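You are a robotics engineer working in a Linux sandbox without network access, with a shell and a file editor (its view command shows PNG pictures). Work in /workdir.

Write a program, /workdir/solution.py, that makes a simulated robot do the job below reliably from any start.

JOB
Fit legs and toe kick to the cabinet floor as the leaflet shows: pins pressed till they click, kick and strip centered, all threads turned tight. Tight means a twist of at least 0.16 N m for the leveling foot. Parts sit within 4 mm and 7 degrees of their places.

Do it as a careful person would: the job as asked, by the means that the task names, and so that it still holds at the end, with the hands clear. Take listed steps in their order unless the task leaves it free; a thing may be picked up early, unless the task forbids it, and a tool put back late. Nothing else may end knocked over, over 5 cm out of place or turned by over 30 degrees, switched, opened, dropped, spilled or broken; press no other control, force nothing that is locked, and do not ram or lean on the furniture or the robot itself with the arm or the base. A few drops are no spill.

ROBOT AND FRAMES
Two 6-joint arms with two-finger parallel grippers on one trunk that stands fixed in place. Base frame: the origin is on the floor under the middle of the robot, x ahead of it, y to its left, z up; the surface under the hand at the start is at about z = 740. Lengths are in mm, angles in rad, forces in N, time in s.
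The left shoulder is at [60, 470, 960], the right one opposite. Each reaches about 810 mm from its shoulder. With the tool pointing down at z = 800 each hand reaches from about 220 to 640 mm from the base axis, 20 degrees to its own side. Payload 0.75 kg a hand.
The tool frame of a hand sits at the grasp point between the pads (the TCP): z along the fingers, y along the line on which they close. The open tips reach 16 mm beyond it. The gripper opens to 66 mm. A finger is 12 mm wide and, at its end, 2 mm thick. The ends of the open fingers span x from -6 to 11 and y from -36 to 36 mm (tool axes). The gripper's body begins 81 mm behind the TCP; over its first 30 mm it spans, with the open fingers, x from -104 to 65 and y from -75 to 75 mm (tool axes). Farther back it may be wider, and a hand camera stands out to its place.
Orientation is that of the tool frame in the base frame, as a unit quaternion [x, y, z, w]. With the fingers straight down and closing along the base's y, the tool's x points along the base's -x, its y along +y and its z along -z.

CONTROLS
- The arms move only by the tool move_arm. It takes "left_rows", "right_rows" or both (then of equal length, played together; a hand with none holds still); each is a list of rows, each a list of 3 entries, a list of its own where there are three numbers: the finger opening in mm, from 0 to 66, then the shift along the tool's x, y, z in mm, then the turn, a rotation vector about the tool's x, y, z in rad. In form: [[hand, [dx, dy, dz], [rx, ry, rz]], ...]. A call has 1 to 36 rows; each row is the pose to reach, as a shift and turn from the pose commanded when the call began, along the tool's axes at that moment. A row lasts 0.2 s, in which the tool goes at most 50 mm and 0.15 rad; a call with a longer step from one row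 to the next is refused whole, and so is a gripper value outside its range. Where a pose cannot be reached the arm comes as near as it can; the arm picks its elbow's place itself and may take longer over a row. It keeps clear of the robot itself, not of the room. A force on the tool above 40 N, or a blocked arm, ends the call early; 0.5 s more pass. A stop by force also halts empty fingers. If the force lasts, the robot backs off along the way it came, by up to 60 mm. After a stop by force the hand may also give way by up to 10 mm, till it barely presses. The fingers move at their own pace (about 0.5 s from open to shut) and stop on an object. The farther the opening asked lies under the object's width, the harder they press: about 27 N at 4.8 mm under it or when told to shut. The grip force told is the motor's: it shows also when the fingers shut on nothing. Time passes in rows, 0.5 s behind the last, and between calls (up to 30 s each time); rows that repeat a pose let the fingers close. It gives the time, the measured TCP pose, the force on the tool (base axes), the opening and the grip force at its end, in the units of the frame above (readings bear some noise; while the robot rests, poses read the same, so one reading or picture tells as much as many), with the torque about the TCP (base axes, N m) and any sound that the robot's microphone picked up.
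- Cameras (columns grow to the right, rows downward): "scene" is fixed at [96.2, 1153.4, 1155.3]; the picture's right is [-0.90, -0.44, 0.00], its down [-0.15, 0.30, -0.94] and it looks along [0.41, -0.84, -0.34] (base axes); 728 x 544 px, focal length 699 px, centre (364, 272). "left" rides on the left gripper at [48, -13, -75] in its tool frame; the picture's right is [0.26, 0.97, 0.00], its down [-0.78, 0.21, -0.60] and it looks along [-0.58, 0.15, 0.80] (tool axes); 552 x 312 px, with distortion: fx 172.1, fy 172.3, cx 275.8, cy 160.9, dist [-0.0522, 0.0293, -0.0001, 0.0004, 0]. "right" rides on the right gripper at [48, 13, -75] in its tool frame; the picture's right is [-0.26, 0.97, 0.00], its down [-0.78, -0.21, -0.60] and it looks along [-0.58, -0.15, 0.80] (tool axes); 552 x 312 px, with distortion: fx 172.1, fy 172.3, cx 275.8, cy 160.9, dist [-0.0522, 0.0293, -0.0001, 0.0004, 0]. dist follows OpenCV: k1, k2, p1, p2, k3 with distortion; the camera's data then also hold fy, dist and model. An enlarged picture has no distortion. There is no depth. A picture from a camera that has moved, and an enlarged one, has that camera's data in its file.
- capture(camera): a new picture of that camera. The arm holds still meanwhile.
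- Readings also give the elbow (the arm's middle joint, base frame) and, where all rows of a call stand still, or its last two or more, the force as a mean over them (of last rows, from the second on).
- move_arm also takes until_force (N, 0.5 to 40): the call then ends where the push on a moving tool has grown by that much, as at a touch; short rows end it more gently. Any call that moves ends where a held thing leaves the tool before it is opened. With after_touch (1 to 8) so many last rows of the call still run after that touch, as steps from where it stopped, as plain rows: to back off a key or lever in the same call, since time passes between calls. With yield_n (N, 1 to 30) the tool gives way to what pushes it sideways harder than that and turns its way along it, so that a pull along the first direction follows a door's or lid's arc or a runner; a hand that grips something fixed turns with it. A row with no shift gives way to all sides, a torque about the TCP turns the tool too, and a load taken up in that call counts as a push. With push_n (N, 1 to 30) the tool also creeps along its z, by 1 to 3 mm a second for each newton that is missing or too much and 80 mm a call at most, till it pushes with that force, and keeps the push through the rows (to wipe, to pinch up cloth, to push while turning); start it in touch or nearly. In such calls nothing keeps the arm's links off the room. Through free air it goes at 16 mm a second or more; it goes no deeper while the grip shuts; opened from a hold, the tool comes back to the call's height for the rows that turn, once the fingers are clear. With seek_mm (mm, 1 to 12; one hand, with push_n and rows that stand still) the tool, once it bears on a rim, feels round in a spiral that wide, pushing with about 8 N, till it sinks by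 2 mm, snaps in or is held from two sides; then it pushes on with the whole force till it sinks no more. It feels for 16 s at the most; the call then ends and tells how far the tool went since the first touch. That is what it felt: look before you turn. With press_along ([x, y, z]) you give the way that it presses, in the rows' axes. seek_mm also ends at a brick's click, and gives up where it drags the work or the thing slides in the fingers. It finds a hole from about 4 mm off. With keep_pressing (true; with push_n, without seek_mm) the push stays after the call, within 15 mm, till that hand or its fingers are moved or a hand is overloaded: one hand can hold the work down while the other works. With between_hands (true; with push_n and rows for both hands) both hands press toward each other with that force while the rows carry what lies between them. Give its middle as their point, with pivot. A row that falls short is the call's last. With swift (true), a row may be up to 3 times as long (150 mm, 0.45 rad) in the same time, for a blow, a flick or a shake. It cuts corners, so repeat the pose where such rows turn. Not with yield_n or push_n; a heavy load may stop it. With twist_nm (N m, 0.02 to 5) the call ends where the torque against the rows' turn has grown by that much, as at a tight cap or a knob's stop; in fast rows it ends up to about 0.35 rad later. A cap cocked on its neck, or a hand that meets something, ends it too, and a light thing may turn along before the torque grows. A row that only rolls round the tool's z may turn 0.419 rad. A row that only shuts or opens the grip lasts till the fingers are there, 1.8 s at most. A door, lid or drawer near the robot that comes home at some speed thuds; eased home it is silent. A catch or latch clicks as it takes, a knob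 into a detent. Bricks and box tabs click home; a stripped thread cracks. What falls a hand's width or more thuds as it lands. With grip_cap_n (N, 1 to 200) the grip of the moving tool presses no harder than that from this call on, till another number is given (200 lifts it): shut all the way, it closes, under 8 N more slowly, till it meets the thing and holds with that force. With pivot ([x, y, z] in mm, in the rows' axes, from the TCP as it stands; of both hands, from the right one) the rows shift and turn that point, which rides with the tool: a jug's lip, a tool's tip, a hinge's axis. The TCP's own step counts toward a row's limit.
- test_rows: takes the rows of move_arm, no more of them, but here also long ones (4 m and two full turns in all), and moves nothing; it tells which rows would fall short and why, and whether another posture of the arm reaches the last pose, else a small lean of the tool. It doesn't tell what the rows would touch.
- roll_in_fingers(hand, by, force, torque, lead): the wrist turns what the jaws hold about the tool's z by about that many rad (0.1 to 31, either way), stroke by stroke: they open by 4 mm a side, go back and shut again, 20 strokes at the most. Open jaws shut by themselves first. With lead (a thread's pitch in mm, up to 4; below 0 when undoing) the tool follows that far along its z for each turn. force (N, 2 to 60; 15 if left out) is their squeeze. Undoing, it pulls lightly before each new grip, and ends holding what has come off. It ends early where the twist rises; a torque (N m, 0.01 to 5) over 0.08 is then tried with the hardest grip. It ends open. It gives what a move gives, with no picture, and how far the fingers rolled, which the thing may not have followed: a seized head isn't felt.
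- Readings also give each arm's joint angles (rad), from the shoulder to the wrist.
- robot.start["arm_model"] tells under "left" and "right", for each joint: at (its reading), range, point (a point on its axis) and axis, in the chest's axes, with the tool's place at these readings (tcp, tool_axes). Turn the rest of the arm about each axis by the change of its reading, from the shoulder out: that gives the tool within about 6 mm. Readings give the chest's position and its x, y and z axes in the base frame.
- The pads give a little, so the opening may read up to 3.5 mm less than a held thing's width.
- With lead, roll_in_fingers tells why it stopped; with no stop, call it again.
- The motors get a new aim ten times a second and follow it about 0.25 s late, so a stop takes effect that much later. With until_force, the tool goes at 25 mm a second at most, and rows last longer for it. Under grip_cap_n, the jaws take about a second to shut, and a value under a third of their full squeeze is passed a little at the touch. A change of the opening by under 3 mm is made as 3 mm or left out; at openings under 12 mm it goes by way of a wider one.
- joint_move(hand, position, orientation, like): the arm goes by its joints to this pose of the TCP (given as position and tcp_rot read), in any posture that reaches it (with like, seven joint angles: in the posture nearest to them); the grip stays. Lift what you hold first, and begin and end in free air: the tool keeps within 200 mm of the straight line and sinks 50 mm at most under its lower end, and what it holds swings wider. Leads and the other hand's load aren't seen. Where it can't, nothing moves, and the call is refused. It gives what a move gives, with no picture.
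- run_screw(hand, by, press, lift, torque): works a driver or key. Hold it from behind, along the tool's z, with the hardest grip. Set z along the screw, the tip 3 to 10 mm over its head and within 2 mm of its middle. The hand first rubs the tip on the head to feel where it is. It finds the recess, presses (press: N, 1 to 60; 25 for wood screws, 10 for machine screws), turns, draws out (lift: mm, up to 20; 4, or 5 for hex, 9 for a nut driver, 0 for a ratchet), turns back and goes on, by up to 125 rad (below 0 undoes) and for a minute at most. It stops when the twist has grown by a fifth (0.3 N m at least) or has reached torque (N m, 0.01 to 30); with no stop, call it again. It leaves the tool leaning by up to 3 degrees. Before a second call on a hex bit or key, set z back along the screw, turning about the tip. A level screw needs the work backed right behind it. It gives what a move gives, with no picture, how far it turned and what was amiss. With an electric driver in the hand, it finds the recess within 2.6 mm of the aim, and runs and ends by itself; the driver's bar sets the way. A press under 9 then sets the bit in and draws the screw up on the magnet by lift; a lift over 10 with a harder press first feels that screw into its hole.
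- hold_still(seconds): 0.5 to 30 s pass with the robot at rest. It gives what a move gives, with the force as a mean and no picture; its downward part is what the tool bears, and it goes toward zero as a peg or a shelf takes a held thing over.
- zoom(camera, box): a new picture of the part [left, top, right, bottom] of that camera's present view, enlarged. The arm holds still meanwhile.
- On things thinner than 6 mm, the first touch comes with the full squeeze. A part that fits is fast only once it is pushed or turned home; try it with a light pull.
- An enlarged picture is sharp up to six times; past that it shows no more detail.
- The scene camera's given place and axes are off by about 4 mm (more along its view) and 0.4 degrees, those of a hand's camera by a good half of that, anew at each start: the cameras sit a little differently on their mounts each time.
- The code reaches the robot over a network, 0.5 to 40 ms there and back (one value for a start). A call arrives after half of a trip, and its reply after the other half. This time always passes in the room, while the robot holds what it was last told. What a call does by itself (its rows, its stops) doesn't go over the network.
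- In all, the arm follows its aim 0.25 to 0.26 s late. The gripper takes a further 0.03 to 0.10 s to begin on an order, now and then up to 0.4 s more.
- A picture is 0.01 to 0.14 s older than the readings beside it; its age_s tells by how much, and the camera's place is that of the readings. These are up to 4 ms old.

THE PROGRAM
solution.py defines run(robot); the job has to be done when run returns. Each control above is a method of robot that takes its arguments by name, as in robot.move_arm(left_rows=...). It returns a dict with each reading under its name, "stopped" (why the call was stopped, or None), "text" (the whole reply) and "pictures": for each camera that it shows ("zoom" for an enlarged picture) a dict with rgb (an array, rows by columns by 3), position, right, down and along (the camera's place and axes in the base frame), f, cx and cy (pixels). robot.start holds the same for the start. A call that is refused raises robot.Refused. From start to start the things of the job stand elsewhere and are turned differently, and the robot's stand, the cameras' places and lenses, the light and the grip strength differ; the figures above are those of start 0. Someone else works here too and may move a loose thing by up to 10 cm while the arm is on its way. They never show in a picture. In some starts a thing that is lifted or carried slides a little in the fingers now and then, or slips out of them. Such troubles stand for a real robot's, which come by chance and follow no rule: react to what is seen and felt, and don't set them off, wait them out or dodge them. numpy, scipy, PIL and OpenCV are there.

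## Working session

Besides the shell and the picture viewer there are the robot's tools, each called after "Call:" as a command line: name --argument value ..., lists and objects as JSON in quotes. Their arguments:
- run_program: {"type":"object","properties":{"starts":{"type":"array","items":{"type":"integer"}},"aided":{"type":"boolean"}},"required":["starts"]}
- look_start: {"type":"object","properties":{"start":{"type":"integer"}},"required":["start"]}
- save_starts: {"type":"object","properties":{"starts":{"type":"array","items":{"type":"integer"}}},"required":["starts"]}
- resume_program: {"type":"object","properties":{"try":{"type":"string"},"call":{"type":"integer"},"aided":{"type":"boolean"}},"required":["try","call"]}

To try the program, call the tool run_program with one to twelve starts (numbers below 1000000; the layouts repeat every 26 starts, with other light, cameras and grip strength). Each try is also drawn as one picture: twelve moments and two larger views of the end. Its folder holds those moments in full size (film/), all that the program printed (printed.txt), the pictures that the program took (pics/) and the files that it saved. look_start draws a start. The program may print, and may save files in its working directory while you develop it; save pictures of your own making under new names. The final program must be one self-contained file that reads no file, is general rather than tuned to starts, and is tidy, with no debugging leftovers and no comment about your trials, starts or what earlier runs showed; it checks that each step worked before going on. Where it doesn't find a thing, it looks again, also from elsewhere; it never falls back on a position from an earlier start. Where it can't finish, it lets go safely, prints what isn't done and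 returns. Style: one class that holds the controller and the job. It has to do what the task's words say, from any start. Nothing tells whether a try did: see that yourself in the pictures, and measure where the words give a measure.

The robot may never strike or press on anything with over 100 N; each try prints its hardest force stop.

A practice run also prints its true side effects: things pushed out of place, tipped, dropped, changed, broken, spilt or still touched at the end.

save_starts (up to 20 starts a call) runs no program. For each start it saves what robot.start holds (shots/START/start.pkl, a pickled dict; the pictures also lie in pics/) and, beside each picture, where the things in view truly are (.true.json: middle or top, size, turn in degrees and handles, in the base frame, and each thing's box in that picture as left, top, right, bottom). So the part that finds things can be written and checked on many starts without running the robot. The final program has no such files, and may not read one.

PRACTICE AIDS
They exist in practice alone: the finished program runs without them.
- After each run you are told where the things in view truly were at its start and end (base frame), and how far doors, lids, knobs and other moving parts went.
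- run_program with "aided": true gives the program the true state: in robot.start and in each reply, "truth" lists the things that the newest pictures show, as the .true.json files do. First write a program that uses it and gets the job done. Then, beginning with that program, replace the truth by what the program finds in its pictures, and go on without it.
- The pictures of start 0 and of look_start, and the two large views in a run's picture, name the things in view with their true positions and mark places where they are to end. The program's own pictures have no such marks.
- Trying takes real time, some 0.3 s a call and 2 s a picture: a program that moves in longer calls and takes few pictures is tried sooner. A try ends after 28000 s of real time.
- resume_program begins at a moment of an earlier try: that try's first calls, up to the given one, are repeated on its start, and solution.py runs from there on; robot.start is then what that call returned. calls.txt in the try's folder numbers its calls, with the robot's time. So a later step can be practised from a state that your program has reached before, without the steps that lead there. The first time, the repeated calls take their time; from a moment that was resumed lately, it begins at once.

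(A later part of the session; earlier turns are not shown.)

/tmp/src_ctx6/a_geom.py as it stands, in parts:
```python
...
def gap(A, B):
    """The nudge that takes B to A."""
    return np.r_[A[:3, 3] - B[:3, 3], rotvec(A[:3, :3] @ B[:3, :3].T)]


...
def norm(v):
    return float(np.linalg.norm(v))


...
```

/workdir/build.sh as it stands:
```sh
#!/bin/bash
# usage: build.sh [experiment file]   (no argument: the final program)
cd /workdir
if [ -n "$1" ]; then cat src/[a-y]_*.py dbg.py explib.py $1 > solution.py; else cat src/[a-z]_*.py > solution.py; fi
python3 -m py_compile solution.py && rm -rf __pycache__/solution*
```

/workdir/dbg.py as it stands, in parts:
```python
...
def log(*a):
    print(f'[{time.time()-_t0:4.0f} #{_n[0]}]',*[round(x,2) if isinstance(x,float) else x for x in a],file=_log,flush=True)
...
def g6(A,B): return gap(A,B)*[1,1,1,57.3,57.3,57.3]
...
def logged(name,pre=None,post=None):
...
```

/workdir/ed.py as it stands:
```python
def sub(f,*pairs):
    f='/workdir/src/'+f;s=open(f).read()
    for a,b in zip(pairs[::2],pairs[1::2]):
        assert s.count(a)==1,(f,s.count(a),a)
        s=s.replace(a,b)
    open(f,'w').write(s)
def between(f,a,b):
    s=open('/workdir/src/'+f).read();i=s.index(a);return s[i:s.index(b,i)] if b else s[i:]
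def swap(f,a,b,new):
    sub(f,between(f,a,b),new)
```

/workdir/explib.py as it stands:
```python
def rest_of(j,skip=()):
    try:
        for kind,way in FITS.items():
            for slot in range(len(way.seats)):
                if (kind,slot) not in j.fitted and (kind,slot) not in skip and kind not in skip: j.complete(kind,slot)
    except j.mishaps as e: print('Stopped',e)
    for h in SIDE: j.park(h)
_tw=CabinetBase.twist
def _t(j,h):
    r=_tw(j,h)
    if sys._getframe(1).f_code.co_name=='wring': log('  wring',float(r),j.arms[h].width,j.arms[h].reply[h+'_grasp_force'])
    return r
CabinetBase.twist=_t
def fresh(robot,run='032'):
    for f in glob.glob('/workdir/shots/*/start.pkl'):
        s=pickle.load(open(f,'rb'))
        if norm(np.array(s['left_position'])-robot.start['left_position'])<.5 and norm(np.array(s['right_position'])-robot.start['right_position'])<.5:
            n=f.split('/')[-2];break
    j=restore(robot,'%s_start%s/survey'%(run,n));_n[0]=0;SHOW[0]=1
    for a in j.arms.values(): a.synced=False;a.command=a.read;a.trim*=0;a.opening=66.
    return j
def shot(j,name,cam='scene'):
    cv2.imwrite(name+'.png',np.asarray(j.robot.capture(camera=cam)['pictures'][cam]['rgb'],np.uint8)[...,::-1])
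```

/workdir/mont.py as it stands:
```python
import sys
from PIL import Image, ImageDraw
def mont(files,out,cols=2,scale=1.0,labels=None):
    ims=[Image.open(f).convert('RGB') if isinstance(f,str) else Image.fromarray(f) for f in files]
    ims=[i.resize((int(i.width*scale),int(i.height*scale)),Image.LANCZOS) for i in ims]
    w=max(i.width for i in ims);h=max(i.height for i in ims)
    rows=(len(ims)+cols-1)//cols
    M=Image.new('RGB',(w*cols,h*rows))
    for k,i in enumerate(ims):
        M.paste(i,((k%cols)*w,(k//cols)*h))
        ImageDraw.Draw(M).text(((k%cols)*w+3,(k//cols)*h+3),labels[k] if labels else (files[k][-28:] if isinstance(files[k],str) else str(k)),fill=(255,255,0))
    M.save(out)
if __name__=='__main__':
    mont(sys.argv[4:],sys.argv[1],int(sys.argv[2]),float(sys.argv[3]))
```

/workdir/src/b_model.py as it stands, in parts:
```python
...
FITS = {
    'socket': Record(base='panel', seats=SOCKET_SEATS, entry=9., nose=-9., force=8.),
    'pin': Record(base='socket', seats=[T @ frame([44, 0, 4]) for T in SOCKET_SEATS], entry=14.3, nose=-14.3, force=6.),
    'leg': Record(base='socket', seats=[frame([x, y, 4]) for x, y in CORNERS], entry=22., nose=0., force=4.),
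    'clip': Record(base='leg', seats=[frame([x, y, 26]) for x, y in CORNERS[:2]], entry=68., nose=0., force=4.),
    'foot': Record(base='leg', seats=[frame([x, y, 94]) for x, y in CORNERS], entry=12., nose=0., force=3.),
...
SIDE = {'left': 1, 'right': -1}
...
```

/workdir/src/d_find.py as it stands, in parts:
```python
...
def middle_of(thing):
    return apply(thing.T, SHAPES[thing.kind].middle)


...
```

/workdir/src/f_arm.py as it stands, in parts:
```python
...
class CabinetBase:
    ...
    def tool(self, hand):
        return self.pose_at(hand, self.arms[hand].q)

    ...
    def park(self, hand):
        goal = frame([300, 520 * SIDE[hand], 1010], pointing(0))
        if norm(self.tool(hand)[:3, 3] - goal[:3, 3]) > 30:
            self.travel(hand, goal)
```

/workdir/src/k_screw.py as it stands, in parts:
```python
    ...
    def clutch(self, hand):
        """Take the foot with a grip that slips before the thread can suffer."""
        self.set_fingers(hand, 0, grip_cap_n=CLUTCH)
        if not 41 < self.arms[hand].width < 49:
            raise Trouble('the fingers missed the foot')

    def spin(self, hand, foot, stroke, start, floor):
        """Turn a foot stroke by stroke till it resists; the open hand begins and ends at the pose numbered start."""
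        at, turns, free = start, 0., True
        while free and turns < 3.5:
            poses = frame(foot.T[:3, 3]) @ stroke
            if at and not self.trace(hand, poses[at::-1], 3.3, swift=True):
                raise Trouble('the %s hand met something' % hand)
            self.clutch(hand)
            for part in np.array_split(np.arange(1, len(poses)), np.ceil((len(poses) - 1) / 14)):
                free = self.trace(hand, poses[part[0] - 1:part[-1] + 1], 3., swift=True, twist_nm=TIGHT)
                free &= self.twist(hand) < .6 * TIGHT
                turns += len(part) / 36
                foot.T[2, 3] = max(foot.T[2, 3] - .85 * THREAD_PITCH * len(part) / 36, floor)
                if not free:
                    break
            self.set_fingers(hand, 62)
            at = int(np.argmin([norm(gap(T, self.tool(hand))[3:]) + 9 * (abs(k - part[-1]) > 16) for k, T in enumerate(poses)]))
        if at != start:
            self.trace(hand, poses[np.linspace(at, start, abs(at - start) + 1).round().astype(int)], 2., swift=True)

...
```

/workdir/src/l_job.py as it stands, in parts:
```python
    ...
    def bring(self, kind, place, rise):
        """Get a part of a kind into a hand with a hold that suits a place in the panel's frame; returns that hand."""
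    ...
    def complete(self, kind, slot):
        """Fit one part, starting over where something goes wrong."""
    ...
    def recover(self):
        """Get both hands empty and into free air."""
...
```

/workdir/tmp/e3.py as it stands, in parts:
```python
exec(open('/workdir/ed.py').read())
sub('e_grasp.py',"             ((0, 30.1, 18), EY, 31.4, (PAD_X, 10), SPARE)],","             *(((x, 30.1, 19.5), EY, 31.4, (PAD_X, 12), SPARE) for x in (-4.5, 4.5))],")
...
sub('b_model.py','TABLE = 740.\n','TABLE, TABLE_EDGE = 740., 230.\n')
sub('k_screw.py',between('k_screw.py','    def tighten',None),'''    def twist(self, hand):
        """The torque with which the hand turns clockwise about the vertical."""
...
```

```bash
cd /workdir; python3 - <<'EOF'
exec(open('/workdir/ed.py').read())
sub('k_screw.py',"[norm(gap(T, self.tool(hand))[3:]) + 9 * (abs(k - part[-1]) > 16) for k, T in enumerate(poses)]","[norm(gap(T, self.tool(hand))[3:]) for T in poses]")
EOF
ls runs/027_start10/film runs/032_start6/film | tr '\n' ' '; grep -n -A12 "left the tool" runs/032_start6/log.txt | cut -c1-170 | head -40; grep -B8 -A8 "left the tool" runs/032_start5/log.txt | cut -c1-170; python3 mont.py /tmp/m.png 2 1.1 $(ls runs/027_start10/film/* | tail -1) $(ls runs/032_start6/film/* | tail -1)
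```

```text
runs/027_start10/film: 00_0s.png 01_12s.png 02_28s.png 03_34s.png 04_45s.png 05_58s.png 06_70s.png 07_85s.png 08_96s.png 09_102s.png 10_140s.png 11_153s.png  runs/032_start6/film: 00_0s.png 01_38s.png 02_91s.png 03_164s.png 04_232s.png 05_327s.png 06_518s.png 07_717s.png 08_887s.png 09_1036s.png 10_1278s.png 11_1457s.png 405:[4955 #773] TEXT move_arm heard: thud | stopped in row 7 (left hand): the held thing left the tool; the commanded pose is now the measured one
406-[4955 #773] RECOVER [('left', 0.0, True), ('right', 59.8, False)]
407-[4955 #773] PICK kick [642. 191. 786.] left cost 5.43 last True tilt 21 25 swing [-6. -0.  0.] w 12.0 to [497. 172. 814.]
408-[4975 #778]   fit kick 0.93 155 [-2.9 -1.9 -0.2 -0.5 -0.  -0.4] sd [10 21 12  6  7  1]
409-[4981 #780] settle [-1.  -0.7 -0.6] trim [ 0.  4. -4. -6.  2.  5.]
410-[4990 #783]   fit kick 0.92 54 [ 0.6 -0.8  0.2  0.3  0.6  0.1] sd [31  2 15  3 19  5]
411-[5003 #786]   fit kick 0.92 55 [-0.1 -1.8 -0.4  1.2 -0.1  0.2] sd [30  2 15  3 19  4]
412-[5004 #786]   fit panel 0.86 421 [-0.6 -0.9 -0.6 -0.2 -0.  -0.1] sd [2 3 3 2 1 2]
413-[5016 #789] settle [-0.2  0.1  0.2] trim [ 2.  0. -5.  4.  5.  0.]
414-[5054 #791]   trace 3 [ 1.5  4.6 -3.8  0.6 -0.1  0.1] twist 0.06 F [-13.1   4.1  -0.9]
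415-[5101 #792]   trace 5 [ 2.4  6.1 -7.4  1.1  0.1  0. ] twist -0.0 F [11.9 -3.9 -4.9]
416-[5138 #795]   shift [-1.3  1.3  0.5  0.1 -0.   0.1]
417-[5158 #796]   sink 0 -1.74 [ 1.1  1.4 -1.7  0.  -0.1 -0. ] [ 0.6 -0.4  8.3]
[5163 #789] PICK strip [552.  74. 748.] left cost 3.48 last True tilt 11 10 swing [-4. -0. -0.] w 19.2 to [363.  97. 758.]
[5181 #793]   fit strip 0.78 192 [ 2.6 -1.3 -4.8 -1.3 -1.3 -0.6] sd [ 2 37  9  4  6  1]
[5194 #796] settle [-1.8 -1.5 -4.1] trim [  5.   5.  14.  -1. -12.   4.]
[5202 #799]   fit strip 0.94 75 [-0.3  0.6 -3.7  0.2  2.2 -0.5] sd [20  4 13  8 12  4]
[5246 #805] PICK kick [639. 110. 786.] left cost 9.09 last True tilt 31 33 swing [10.  0. -0.] w 12.0 to [479.  93. 814.]
[5267 #809]   fit kick 0.9 154 [-2.1 -0.1 -1.5 -0.1 -0.   0.2] sd [10 50 12  6  7  1]
[5275 #811] settle [ 0.5 -0.2  1.8] trim [ -2.   4. -11.  -3.   7.   2.]
[5285 #814]   fit kick 0.93 71 [ 0.7  0.2  0.1 -0.2  0.6 -0. ] sd [28  2 16  2 16  4]
[5293 #815] TEXT move_arm stopped in row 6 (left hand): the held thing left the tool; the commanded pose is now the measured one
[5293 #815] TROUBLE RuntimeError('the left hand was stopped on its way') travel:1073 < hover:1481 < aim:1596 < hook:1659 < insert:1937
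[5293 #815] RECOVER [('left', 0.0, True), ('right', 60.1, False)]
[5309 #820] rediscover kick [600.  103.4 780. ]
[5309 #820] PICK kick [600. 103. 780.] left cost 5.13 last True tilt 21 25 swing [-6. -0.  0.] w 12.0 to [479.  93. 814.]
[5322 #823]   fit kick 0.7 192 [-0.5 -0.4  0.7  0.6  0.4  0.2] sd [ 2 42 11  4  2  1]
[5326 #824] settle [ 0.5 -0.5 -0.1] trim [-0.  4. -2.  1.  2.  2.]
[5335 #827]   fit kick 0.92 62 [-0.1 -0.7 -0.2  0.5  0.  -0.2] sd [23  3 12  2  9  3]
[5347 #830]   fit kick 0.93 62 [-0.4  0.1  0.1  0.  -0.4  0. ] sd [23  3 12  2  9  3]
```

View /tmp/m.png

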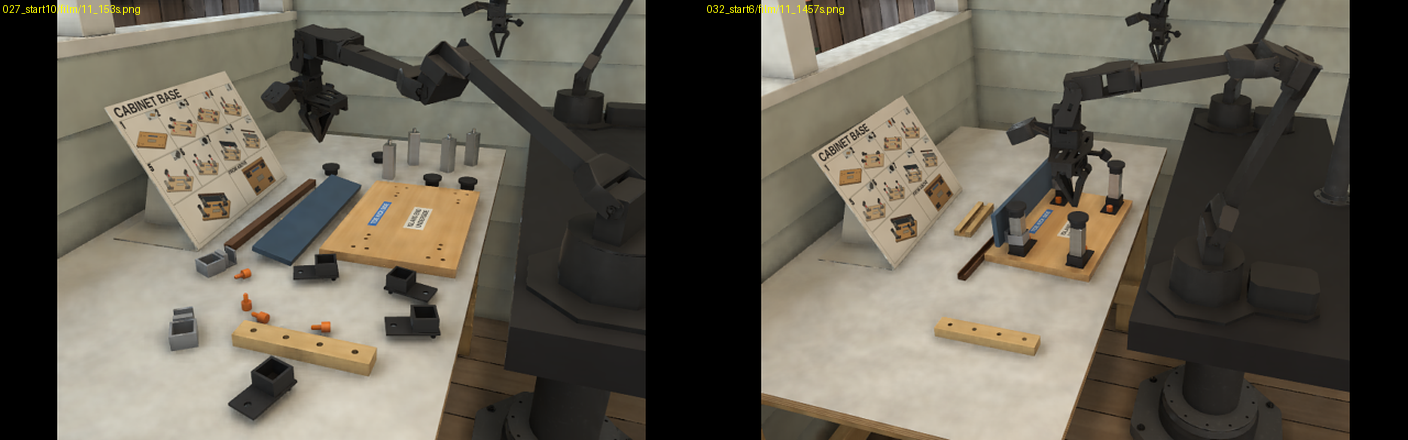

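```bash
cd /workdir; cat > exp.py <<'EOF'
def run(robot):
    j=fresh(robot)
    try:
        for kind in ('socket','pin','leg','foot'): j.complete(kind,1)
        for kind in ('pin','socket'):
            j.busy=None;h=j.bring(kind,FITS[kind].seats[0],40);j.recover();log('aside',kind,middle_of(j.busy))
    except j.mishaps as e: print('Stopped',e)
    for h in SIDE: j.park(h)
EOF
python3 - <<'EOF'
s=open('/workdir/dbg.py').read()
s+='''logged('push',None,lambda j,r,h,tool,pt:log('  push',j.clicks,g6(j.tool(h),tool)[:3],j.arms[h].force))
logged('lay_aside',lambda j,h:log('ASIDE',j.arms[h].held.thing.kind))
'''
open('/workdir/dbg.py','w').write(s)
EOF
./build.sh exp.py
```

```text
(no output)
```

Call:
run_program --starts '[1,9,10,4]'

```text
start 1: the program ran to its end; ended at 345 s after 223 calls; force stops 0; side effects: none; picture: runs/034_start1/film.png
truly, at the start (base frame, mm): cabinet floor panel middle [422.0, 205.0, 749.0], turned -88.0 degrees; leg socket middle [402.0, 460.0, 757.0], turned -21.0 degrees; square leg middle [394.0, -70.0, 791.0], turned 114.0 degrees; leg socket middle [359.0, 543.0, 757.0], turned 3.0 degrees; square leg middle [584.0, -63.0, 791.0], turned 178.0 degrees; leg socket middle [504.0, 455.0, 757.0], turned 90.0 degrees; square leg middle [467.0, -218.0, 791.0], turned -145.0 degrees; leg socket middle [486.0, 550.0, 757.0], turned 9.0 degrees; square leg middle [600.0, -250.0, 791.0], turned 86.0 degrees; toe kick clip middle [657.0, 567.0, 754.0], turned 8.0 degrees; toe kick clip middle [679.0, 480.0, 754.0], turned 62.0 degrees; toe kick middle [641.0, 180.0, 786.0], turned -96.0 degrees; sealing strip middle [578.0, 200.0, 748.0], turned -90.0 degrees; locking pin middle [442.0, 699.0, 748.0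], turned -142.0 degrees; leveling foot middle [661.0, -112.0, 752.0], turned 152.0 degrees; locking pin middle [610.0, 665.0, 748.0], turned -22.0 degrees
truly, at the end (base frame, mm): cabinet floor panel middle [421.0, 205.0, 749.0], turned -88.0 degrees; leg socket middle [402.0, 460.0, 757.0], turned -21.0 degrees; square leg middle [480.0, 56.0, 813.0], turned 89.0 degrees; leg socket middle [359.0, 543.0, 757.0], turned 3.0 degrees; square leg middle [584.0, -63.0, 791.0], turned 178.0 degrees; leg socket middle [480.0, 74.0, 766.0], turned 90.0 degrees; square leg middle [467.0, -218.0, 791.0], turned -145.0 degrees; leg socket middle [521.0, 521.0, 757.0], turned -15.0 degrees; square leg middle [600.0, -250.0, 791.0], turned 86.0 degrees; toe kick clip middle [657.0, 567.0, 754.0], turned 8.0 degrees; toe kick clip middle [679.0, 480.0, 754.0], turned 62.0 degrees; toe kick middle [641.0, 180.0, 786.0], turned -96.0 degrees; sealing strip middle [578.0, 200.0, 748.0], turned -90.0 degrees; locking pin middle [479.0, 101.0, 761.0], turned 93.0 degrees; leveling foot middle [661.0, -112.0, 752.0], turned 152.0 degrees; locking pin middle [610.0, 665.0, 748.0], turned -22.0 degrees

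start 9: the program ran to its end; ended at 344 s after 206 calls; force stops 0; side effects: none; picture: runs/034_start9/film.png
truly, at the start (base frame, mm): cabinet floor panel middle [403.0, 156.0, 749.0], turned -89.0 degrees; leg socket middle [305.0, 434.0, 757.0], turned -15.0 degrees; square leg middle [558.0, -119.0, 791.0], turned -73.0 degrees; leg socket middle [324.0, 732.0, 757.0], turned -77.0 degrees; square leg middle [537.0, -301.0, 791.0], turned -61.0 degrees; leg socket middle [663.0, 492.0, 757.0], turned 25.0 degrees; square leg middle [374.0, -107.0, 791.0], turned 158.0 degrees; leg socket middle [497.0, 501.0, 757.0], turned 0.0 degrees; square leg middle [586.0, -51.0, 791.0], turned 122.0 degrees; toe kick clip middle [401.0, 517.0, 754.0], turned 110.0 degrees; toe kick clip middle [542.0, 687.0, 754.0], turned -15.0 degrees; toe kick middle [659.0, 150.0, 786.0], turned -97.0 degrees; sealing strip middle [571.0, 181.0, 748.0], turned -87.0 degrees; locking pin middle [317.0, 629.0, 748.0], turned 178.0 degrees; leveling foot middle [406.0, -310.0, 752.0], turned 83.0 degrees; locking pin middle [293.0, 574.0, 748.0], turned 133.0 degrees
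truly, at the end (base frame, mm): cabinet floor panel middle [403.0, 156.0, 749.0], turned -89.0 degrees; leg socket middle [305.0, 434.0, 757.0], turned -15.0 degrees; square leg middle [462.0, 7.0, 813.0], turned 0.0 degrees; leg socket middle [462.0, 25.0, 766.0], turned 90.0 degrees; square leg middle [537.0, -301.0, 791.0], turned -61.0 degrees; leg socket middle [663.0, 492.0, 757.0], turned 25.0 degrees; square leg middle [374.0, -107.0, 791.0], turned 158.0 degrees; leg socket middle [449.0, 298.0, 775.0], turned -91.0 degrees; square leg middle [586.0, -51.0, 791.0], turned 122.0 degrees; toe kick clip middle [401.0, 517.0, 754.0], turned 110.0 degrees; toe kick clip middle [542.0, 687.0, 754.0], turned -15.0 degrees; toe kick middle [659.0, 150.0, 786.0], turned -97.0 degrees; sealing strip middle [571.0, 181.0, 748.0], turned -87.0 degrees; locking pin middle [461.0, 51.0, 762.0], turned 110.0 degrees; leveling foot middle [406.0, -310.0, 752.0], turned 83.0 degrees; locking pin middle [372.0, -5.0, 766.0], turned -77.0 degrees

start 10: the program ran to its end; ended at 333 s after 210 calls; force stops 0; side effects: none; picture: runs/034_start10/film.png
truly, at the start (base frame, mm): cabinet floor panel middle [397.0, 163.0, 749.0], turned -90.0 degrees; leg socket middle [333.0, 425.0, 757.0], turned 168.0 degrees; square leg middle [510.0, -100.0, 791.0], turned 0.0 degrees; leg socket middle [309.0, 523.0, 757.0], turned 19.0 degrees; square leg middle [476.0, -230.0, 791.0], turned 113.0 degrees; leg socket middle [500.0, 422.0, 757.0], turned 24.0 degrees; square leg middle [377.0, -200.0, 791.0], turned -120.0 degrees; leg socket middle [450.0, 712.0, 757.0], turned 73.0 degrees; square leg middle [323.0, -273.0, 791.0], turned 68.0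 degrees; toe kick clip middle [679.0, 446.0, 754.0], turned 156.0 degrees; toe kick clip middle [618.0, 634.0, 754.0], turned -146.0 degrees; toe kick middle [611.0, 174.0, 786.0], turned -97.0 degrees; sealing strip middle [685.0, 197.0, 748.0], turned 88.0 degrees; locking pin middle [435.0, 563.0, 748.0], turned -157.0 degrees; leveling foot middle [308.0, -84.0, 752.0], turned 158.0 degrees; locking pin middle [618.0, 466.0, 748.0], turned -122.0 degrees
truly, at the end (base frame, mm): cabinet floor panel middle [397.0, 161.0, 749.0], turned -90.0 degrees; leg socket middle [333.0, 425.0, 757.0], turned 168.0 degrees; square leg middle [452.0, 11.0, 813.0], turned 87.0 degrees; leg socket middle [309.0, 523.0, 757.0], turned 19.0 degrees; square leg middle [476.0, -230.0, 791.0], turned 113.0 degrees; leg socket middle [503.0, 422.0, 757.0], turned 29.0 degrees; square leg middle [377.0, -200.0, 791.0], turned -120.0 degrees; leg socket middle [453.0, 29.0, 766.0], turned 89.0 degrees; square leg middle [323.0, -273.0, 791.0], turned 68.0 degrees; toe kick clip middle [679.0, 446.0, 754.0], turned 156.0 degrees; toe kick clip middle [618.0, 634.0, 754.0], turned -146.0 degrees; toe kick middle [611.0, 174.0, 786.0], turned -97.0 degrees; sealing strip middle [685.0, 197.0, 748.0], turned 88.0 degrees; locking pin middle [299.0, -2.0, 764.0], turned -82.0 degrees; leveling foot middle [452.0, 11.0, 864.0], turned -174.0 degrees; locking pin middle [452.0, 55.0, 762.0], turned 83.0 degrees

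start 4: the program ran to its end; ended at 311 s after 204 calls; force stops 0; side effects: none; picture: runs/034_start4/film.png
truly, at the start (base frame, mm): cabinet floor panel middle [403.0, 222.0, 749.0], turned -91.0 degrees; leg socket middle [343.0, 455.0, 757.0], turned 0.0 degrees; square leg middle [519.0, -29.0, 791.0], turned 89.0 degrees; leg socket middle [476.0, 679.0, 757.0], turned -175.0 degrees; square leg middle [293.0, -148.0, 791.0], turned -33.0 degrees; leg socket middle [460.0, 514.0, 757.0], turned -98.0 degrees; square leg middle [463.0, -111.0, 791.0], turned 107.0 degrees; leg socket middle [558.0, 467.0, 757.0], turned -1.0 degrees; square leg middle [287.0, -250.0, 791.0], turned -126.0 degrees; toe kick clip middle [700.0, 370.0, 754.0], turned -16.0 degrees; toe kick clip middle [619.0, 575.0, 754.0], turned 174.0 degrees; toe kick middle [630.0, 223.0, 786.0], turned -94.0 degrees; sealing strip middle [572.0, 230.0, 748.0], turned -92.0 degrees; locking pin middle [665.0, 480.0, 748.0], turned 142.0 degrees; leveling foot middle [449.0, -286.0, 752.0], turned -171.0 degrees; locking pin middle [324.0, 684.0, 748.0], turned -180.0 degrees
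truly, at the end (base frame, mm): cabinet floor panel middle [403.0, 222.0, 749.0], turned -91.0 degrees; leg socket middle [343.0, 455.0, 757.0], turned 0.0 degrees; square leg middle [519.0, -29.0, 791.0], turned 89.0 degrees; leg socket middle [476.0, 679.0, 757.0], turned -175.0 degrees; square leg middle [293.0, -148.0, 791.0], turned -33.0 degrees; leg socket middle [455.0, 88.0, 766.0], turned 87.0 degrees; square leg middle [454.0, 71.0, 813.0], turned -4.0 degrees; leg socket middle [482.0, 499.0, 757.0], turned 89.0 degrees; square leg middle [287.0, -250.0, 791.0], turned -126.0 degrees; toe kick clip middle [700.0, 370.0, 754.0], turned -16.0 degrees; toe kick clip middle [619.0, 575.0, 754.0], turned 174.0 degrees; toe kick middle [630.0, 223.0, 786.0], turned -94.0 degrees; sealing strip middle [572.0, 230.0, 748.0], turned -92.0 degrees; locking pin middle [561.0, 548.0, 748.0], turned 10.0 degrees; leveling foot middle [449.0, -286.0, 752.0], turned -171.0 degrees; locking pin middle [324.0, 684.0, 748.0], turned -180.0 degrees
```

```bash
cd /workdir; grep -hE "push|wring|TROUBLE|DONE|ASIDE|aside|TEXT" runs/034_start*/log.txt | cut -c1-150 | head -90
```

```text
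[  89 #24] DONE socket 1 clock 30.5
[ 321 #61] TEXT move_arm heard: snap
[ 321 #61]   push 1 [-0.6  0.1 -0.6] [ 5.6 -5.9 19.6]
[ 333 #64] DONE pin 1 clock 104.3
[ 441 #87] DONE leg 1 clock 133.1
[ 865 #162] TEXT move_arm stopped in row 5 (left hand): the torque grew by the amount asked; the commanded pose is now the measured one
[ 910 #175]   wring 0.0 42.0 16.3
[ 917 #176]   wring 0.28 42.0 16.3
[ 924 #177]   wring 0.35 42.0 16.7
[ 934 #178]   wring 0.69 42.0 16.4
[ 940 #180] DONE foot 1 clock 272.5
[1072 #203] ASIDE pin
[1104 #209] aside pin [373.4  52.4 766. ]
[1129 #216] ASIDE socket
[1149 #222] aside socket [526.4 523.9 757.5]
[  96 #24] DONE socket 1 clock 33.2
[ 337 #59] TEXT move_arm heard: snap
[ 338 #59]   push 1 [-1.  -2.4  1.1] [ 2.6 -5.7 26.7]
[ 352 #62] DONE pin 1 clock 111.0
[ 488 #87] DONE leg 1 clock 115.2
[ 827 #151] TEXT move_arm stopped in row 8 (left hand): the torque grew by the amount asked; the commanded pose is now the measured one
[ 855 #162]   wring -0.0 42.6 16.7
[ 860 #163]   wring 0.14 42.6 16.4
[ 866 #164]   wring 0.35 42.6 16.5
[ 876 #165]   wring 0.57 42.6 19.5
[ 881 #167] DONE foot 1 clock 265.3
[1000 #190] ASIDE pin
[1029 #196] aside pin [299.  -0. 766.]
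[1055 #203] ASIDE socket
[1075 #209] aside socket [499.5 424.1 757.5]
[ 155 #35] DONE socket 1 clock 51.4
[ 261 #56] TEXT move_arm heard: snap
[ 261 #56]   push 1 [-0.5 -0.4 -0.6] [-2.6 -1.2 17.9]
[ 272 #59] DONE pin 1 clock 86.0
[ 452 #96] DONE leg 1 clock 142.3
[ 821 #168]   wring 0.21 42.1 16.1
[ 826 #169]   wring 0.22 42.1 15.9
[ 831 #170]   wring 0.29 42.1 16.3
[ 837 #171]   wring 0.31 42.1 16.5
[ 844 #172]   wring 0.34 42.1 16.4
[ 852 #173]   wring 0.71 42.3 17.3
[ 859 #175] DONE foot 1 clock 254.3
[ 892 #183] ASIDE pin
[ 946 #190] aside pin [550.  549.8 748. ]
[ 971 #197] ASIDE socket
[1008 #203] aside socket [473.5 501.7 757.5]
[ 119 #25] DONE socket 1 clock 38.8
[ 338 #62] TEXT move_arm heard: snap
[ 338 #62]   push 1 [-0.   0.1 -0.1] [ 1.9 -0.7 18.5]
[ 350 #65] DONE pin 1 clock 112.1
[ 499 #90] DONE leg 1 clock 116.3
[ 870 #151] TEXT move_arm stopped in row 9 (left hand): the torque grew by the amount asked; the commanded pose is now the measured one
[ 907 #161]   wring 0.2 42.9 16.5
[ 914 #162]   wring 0.47 42.6 19.6
[ 918 #163] TEXT move_arm left hand out of reach, approached as far as the arm can: row 1 (row 1: the arm can't take that pose from this posture; shor
[ 921 #164] DONE foot 1 clock 271.8
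[1041 #186] ASIDE pin
[1076 #192] aside pin [373.8   1.2 766. ]
[1101 #199] ASIDE socket
[1132 #205] aside socket [449.4 300.  775.5]
```

```bash
cd /workdir; python3 - <<'EOF'
exec(open('/workdir/ed.py').read())
sub('k_screw.py',"41 < self.arms[hand].width < 49","39 < self.arms[hand].width < 49")
EOF
echo 'def run(robot): CabinetBase(Count(robot)).work()' > exp.py; ./build.sh exp.py
```

```text
(no output)
```

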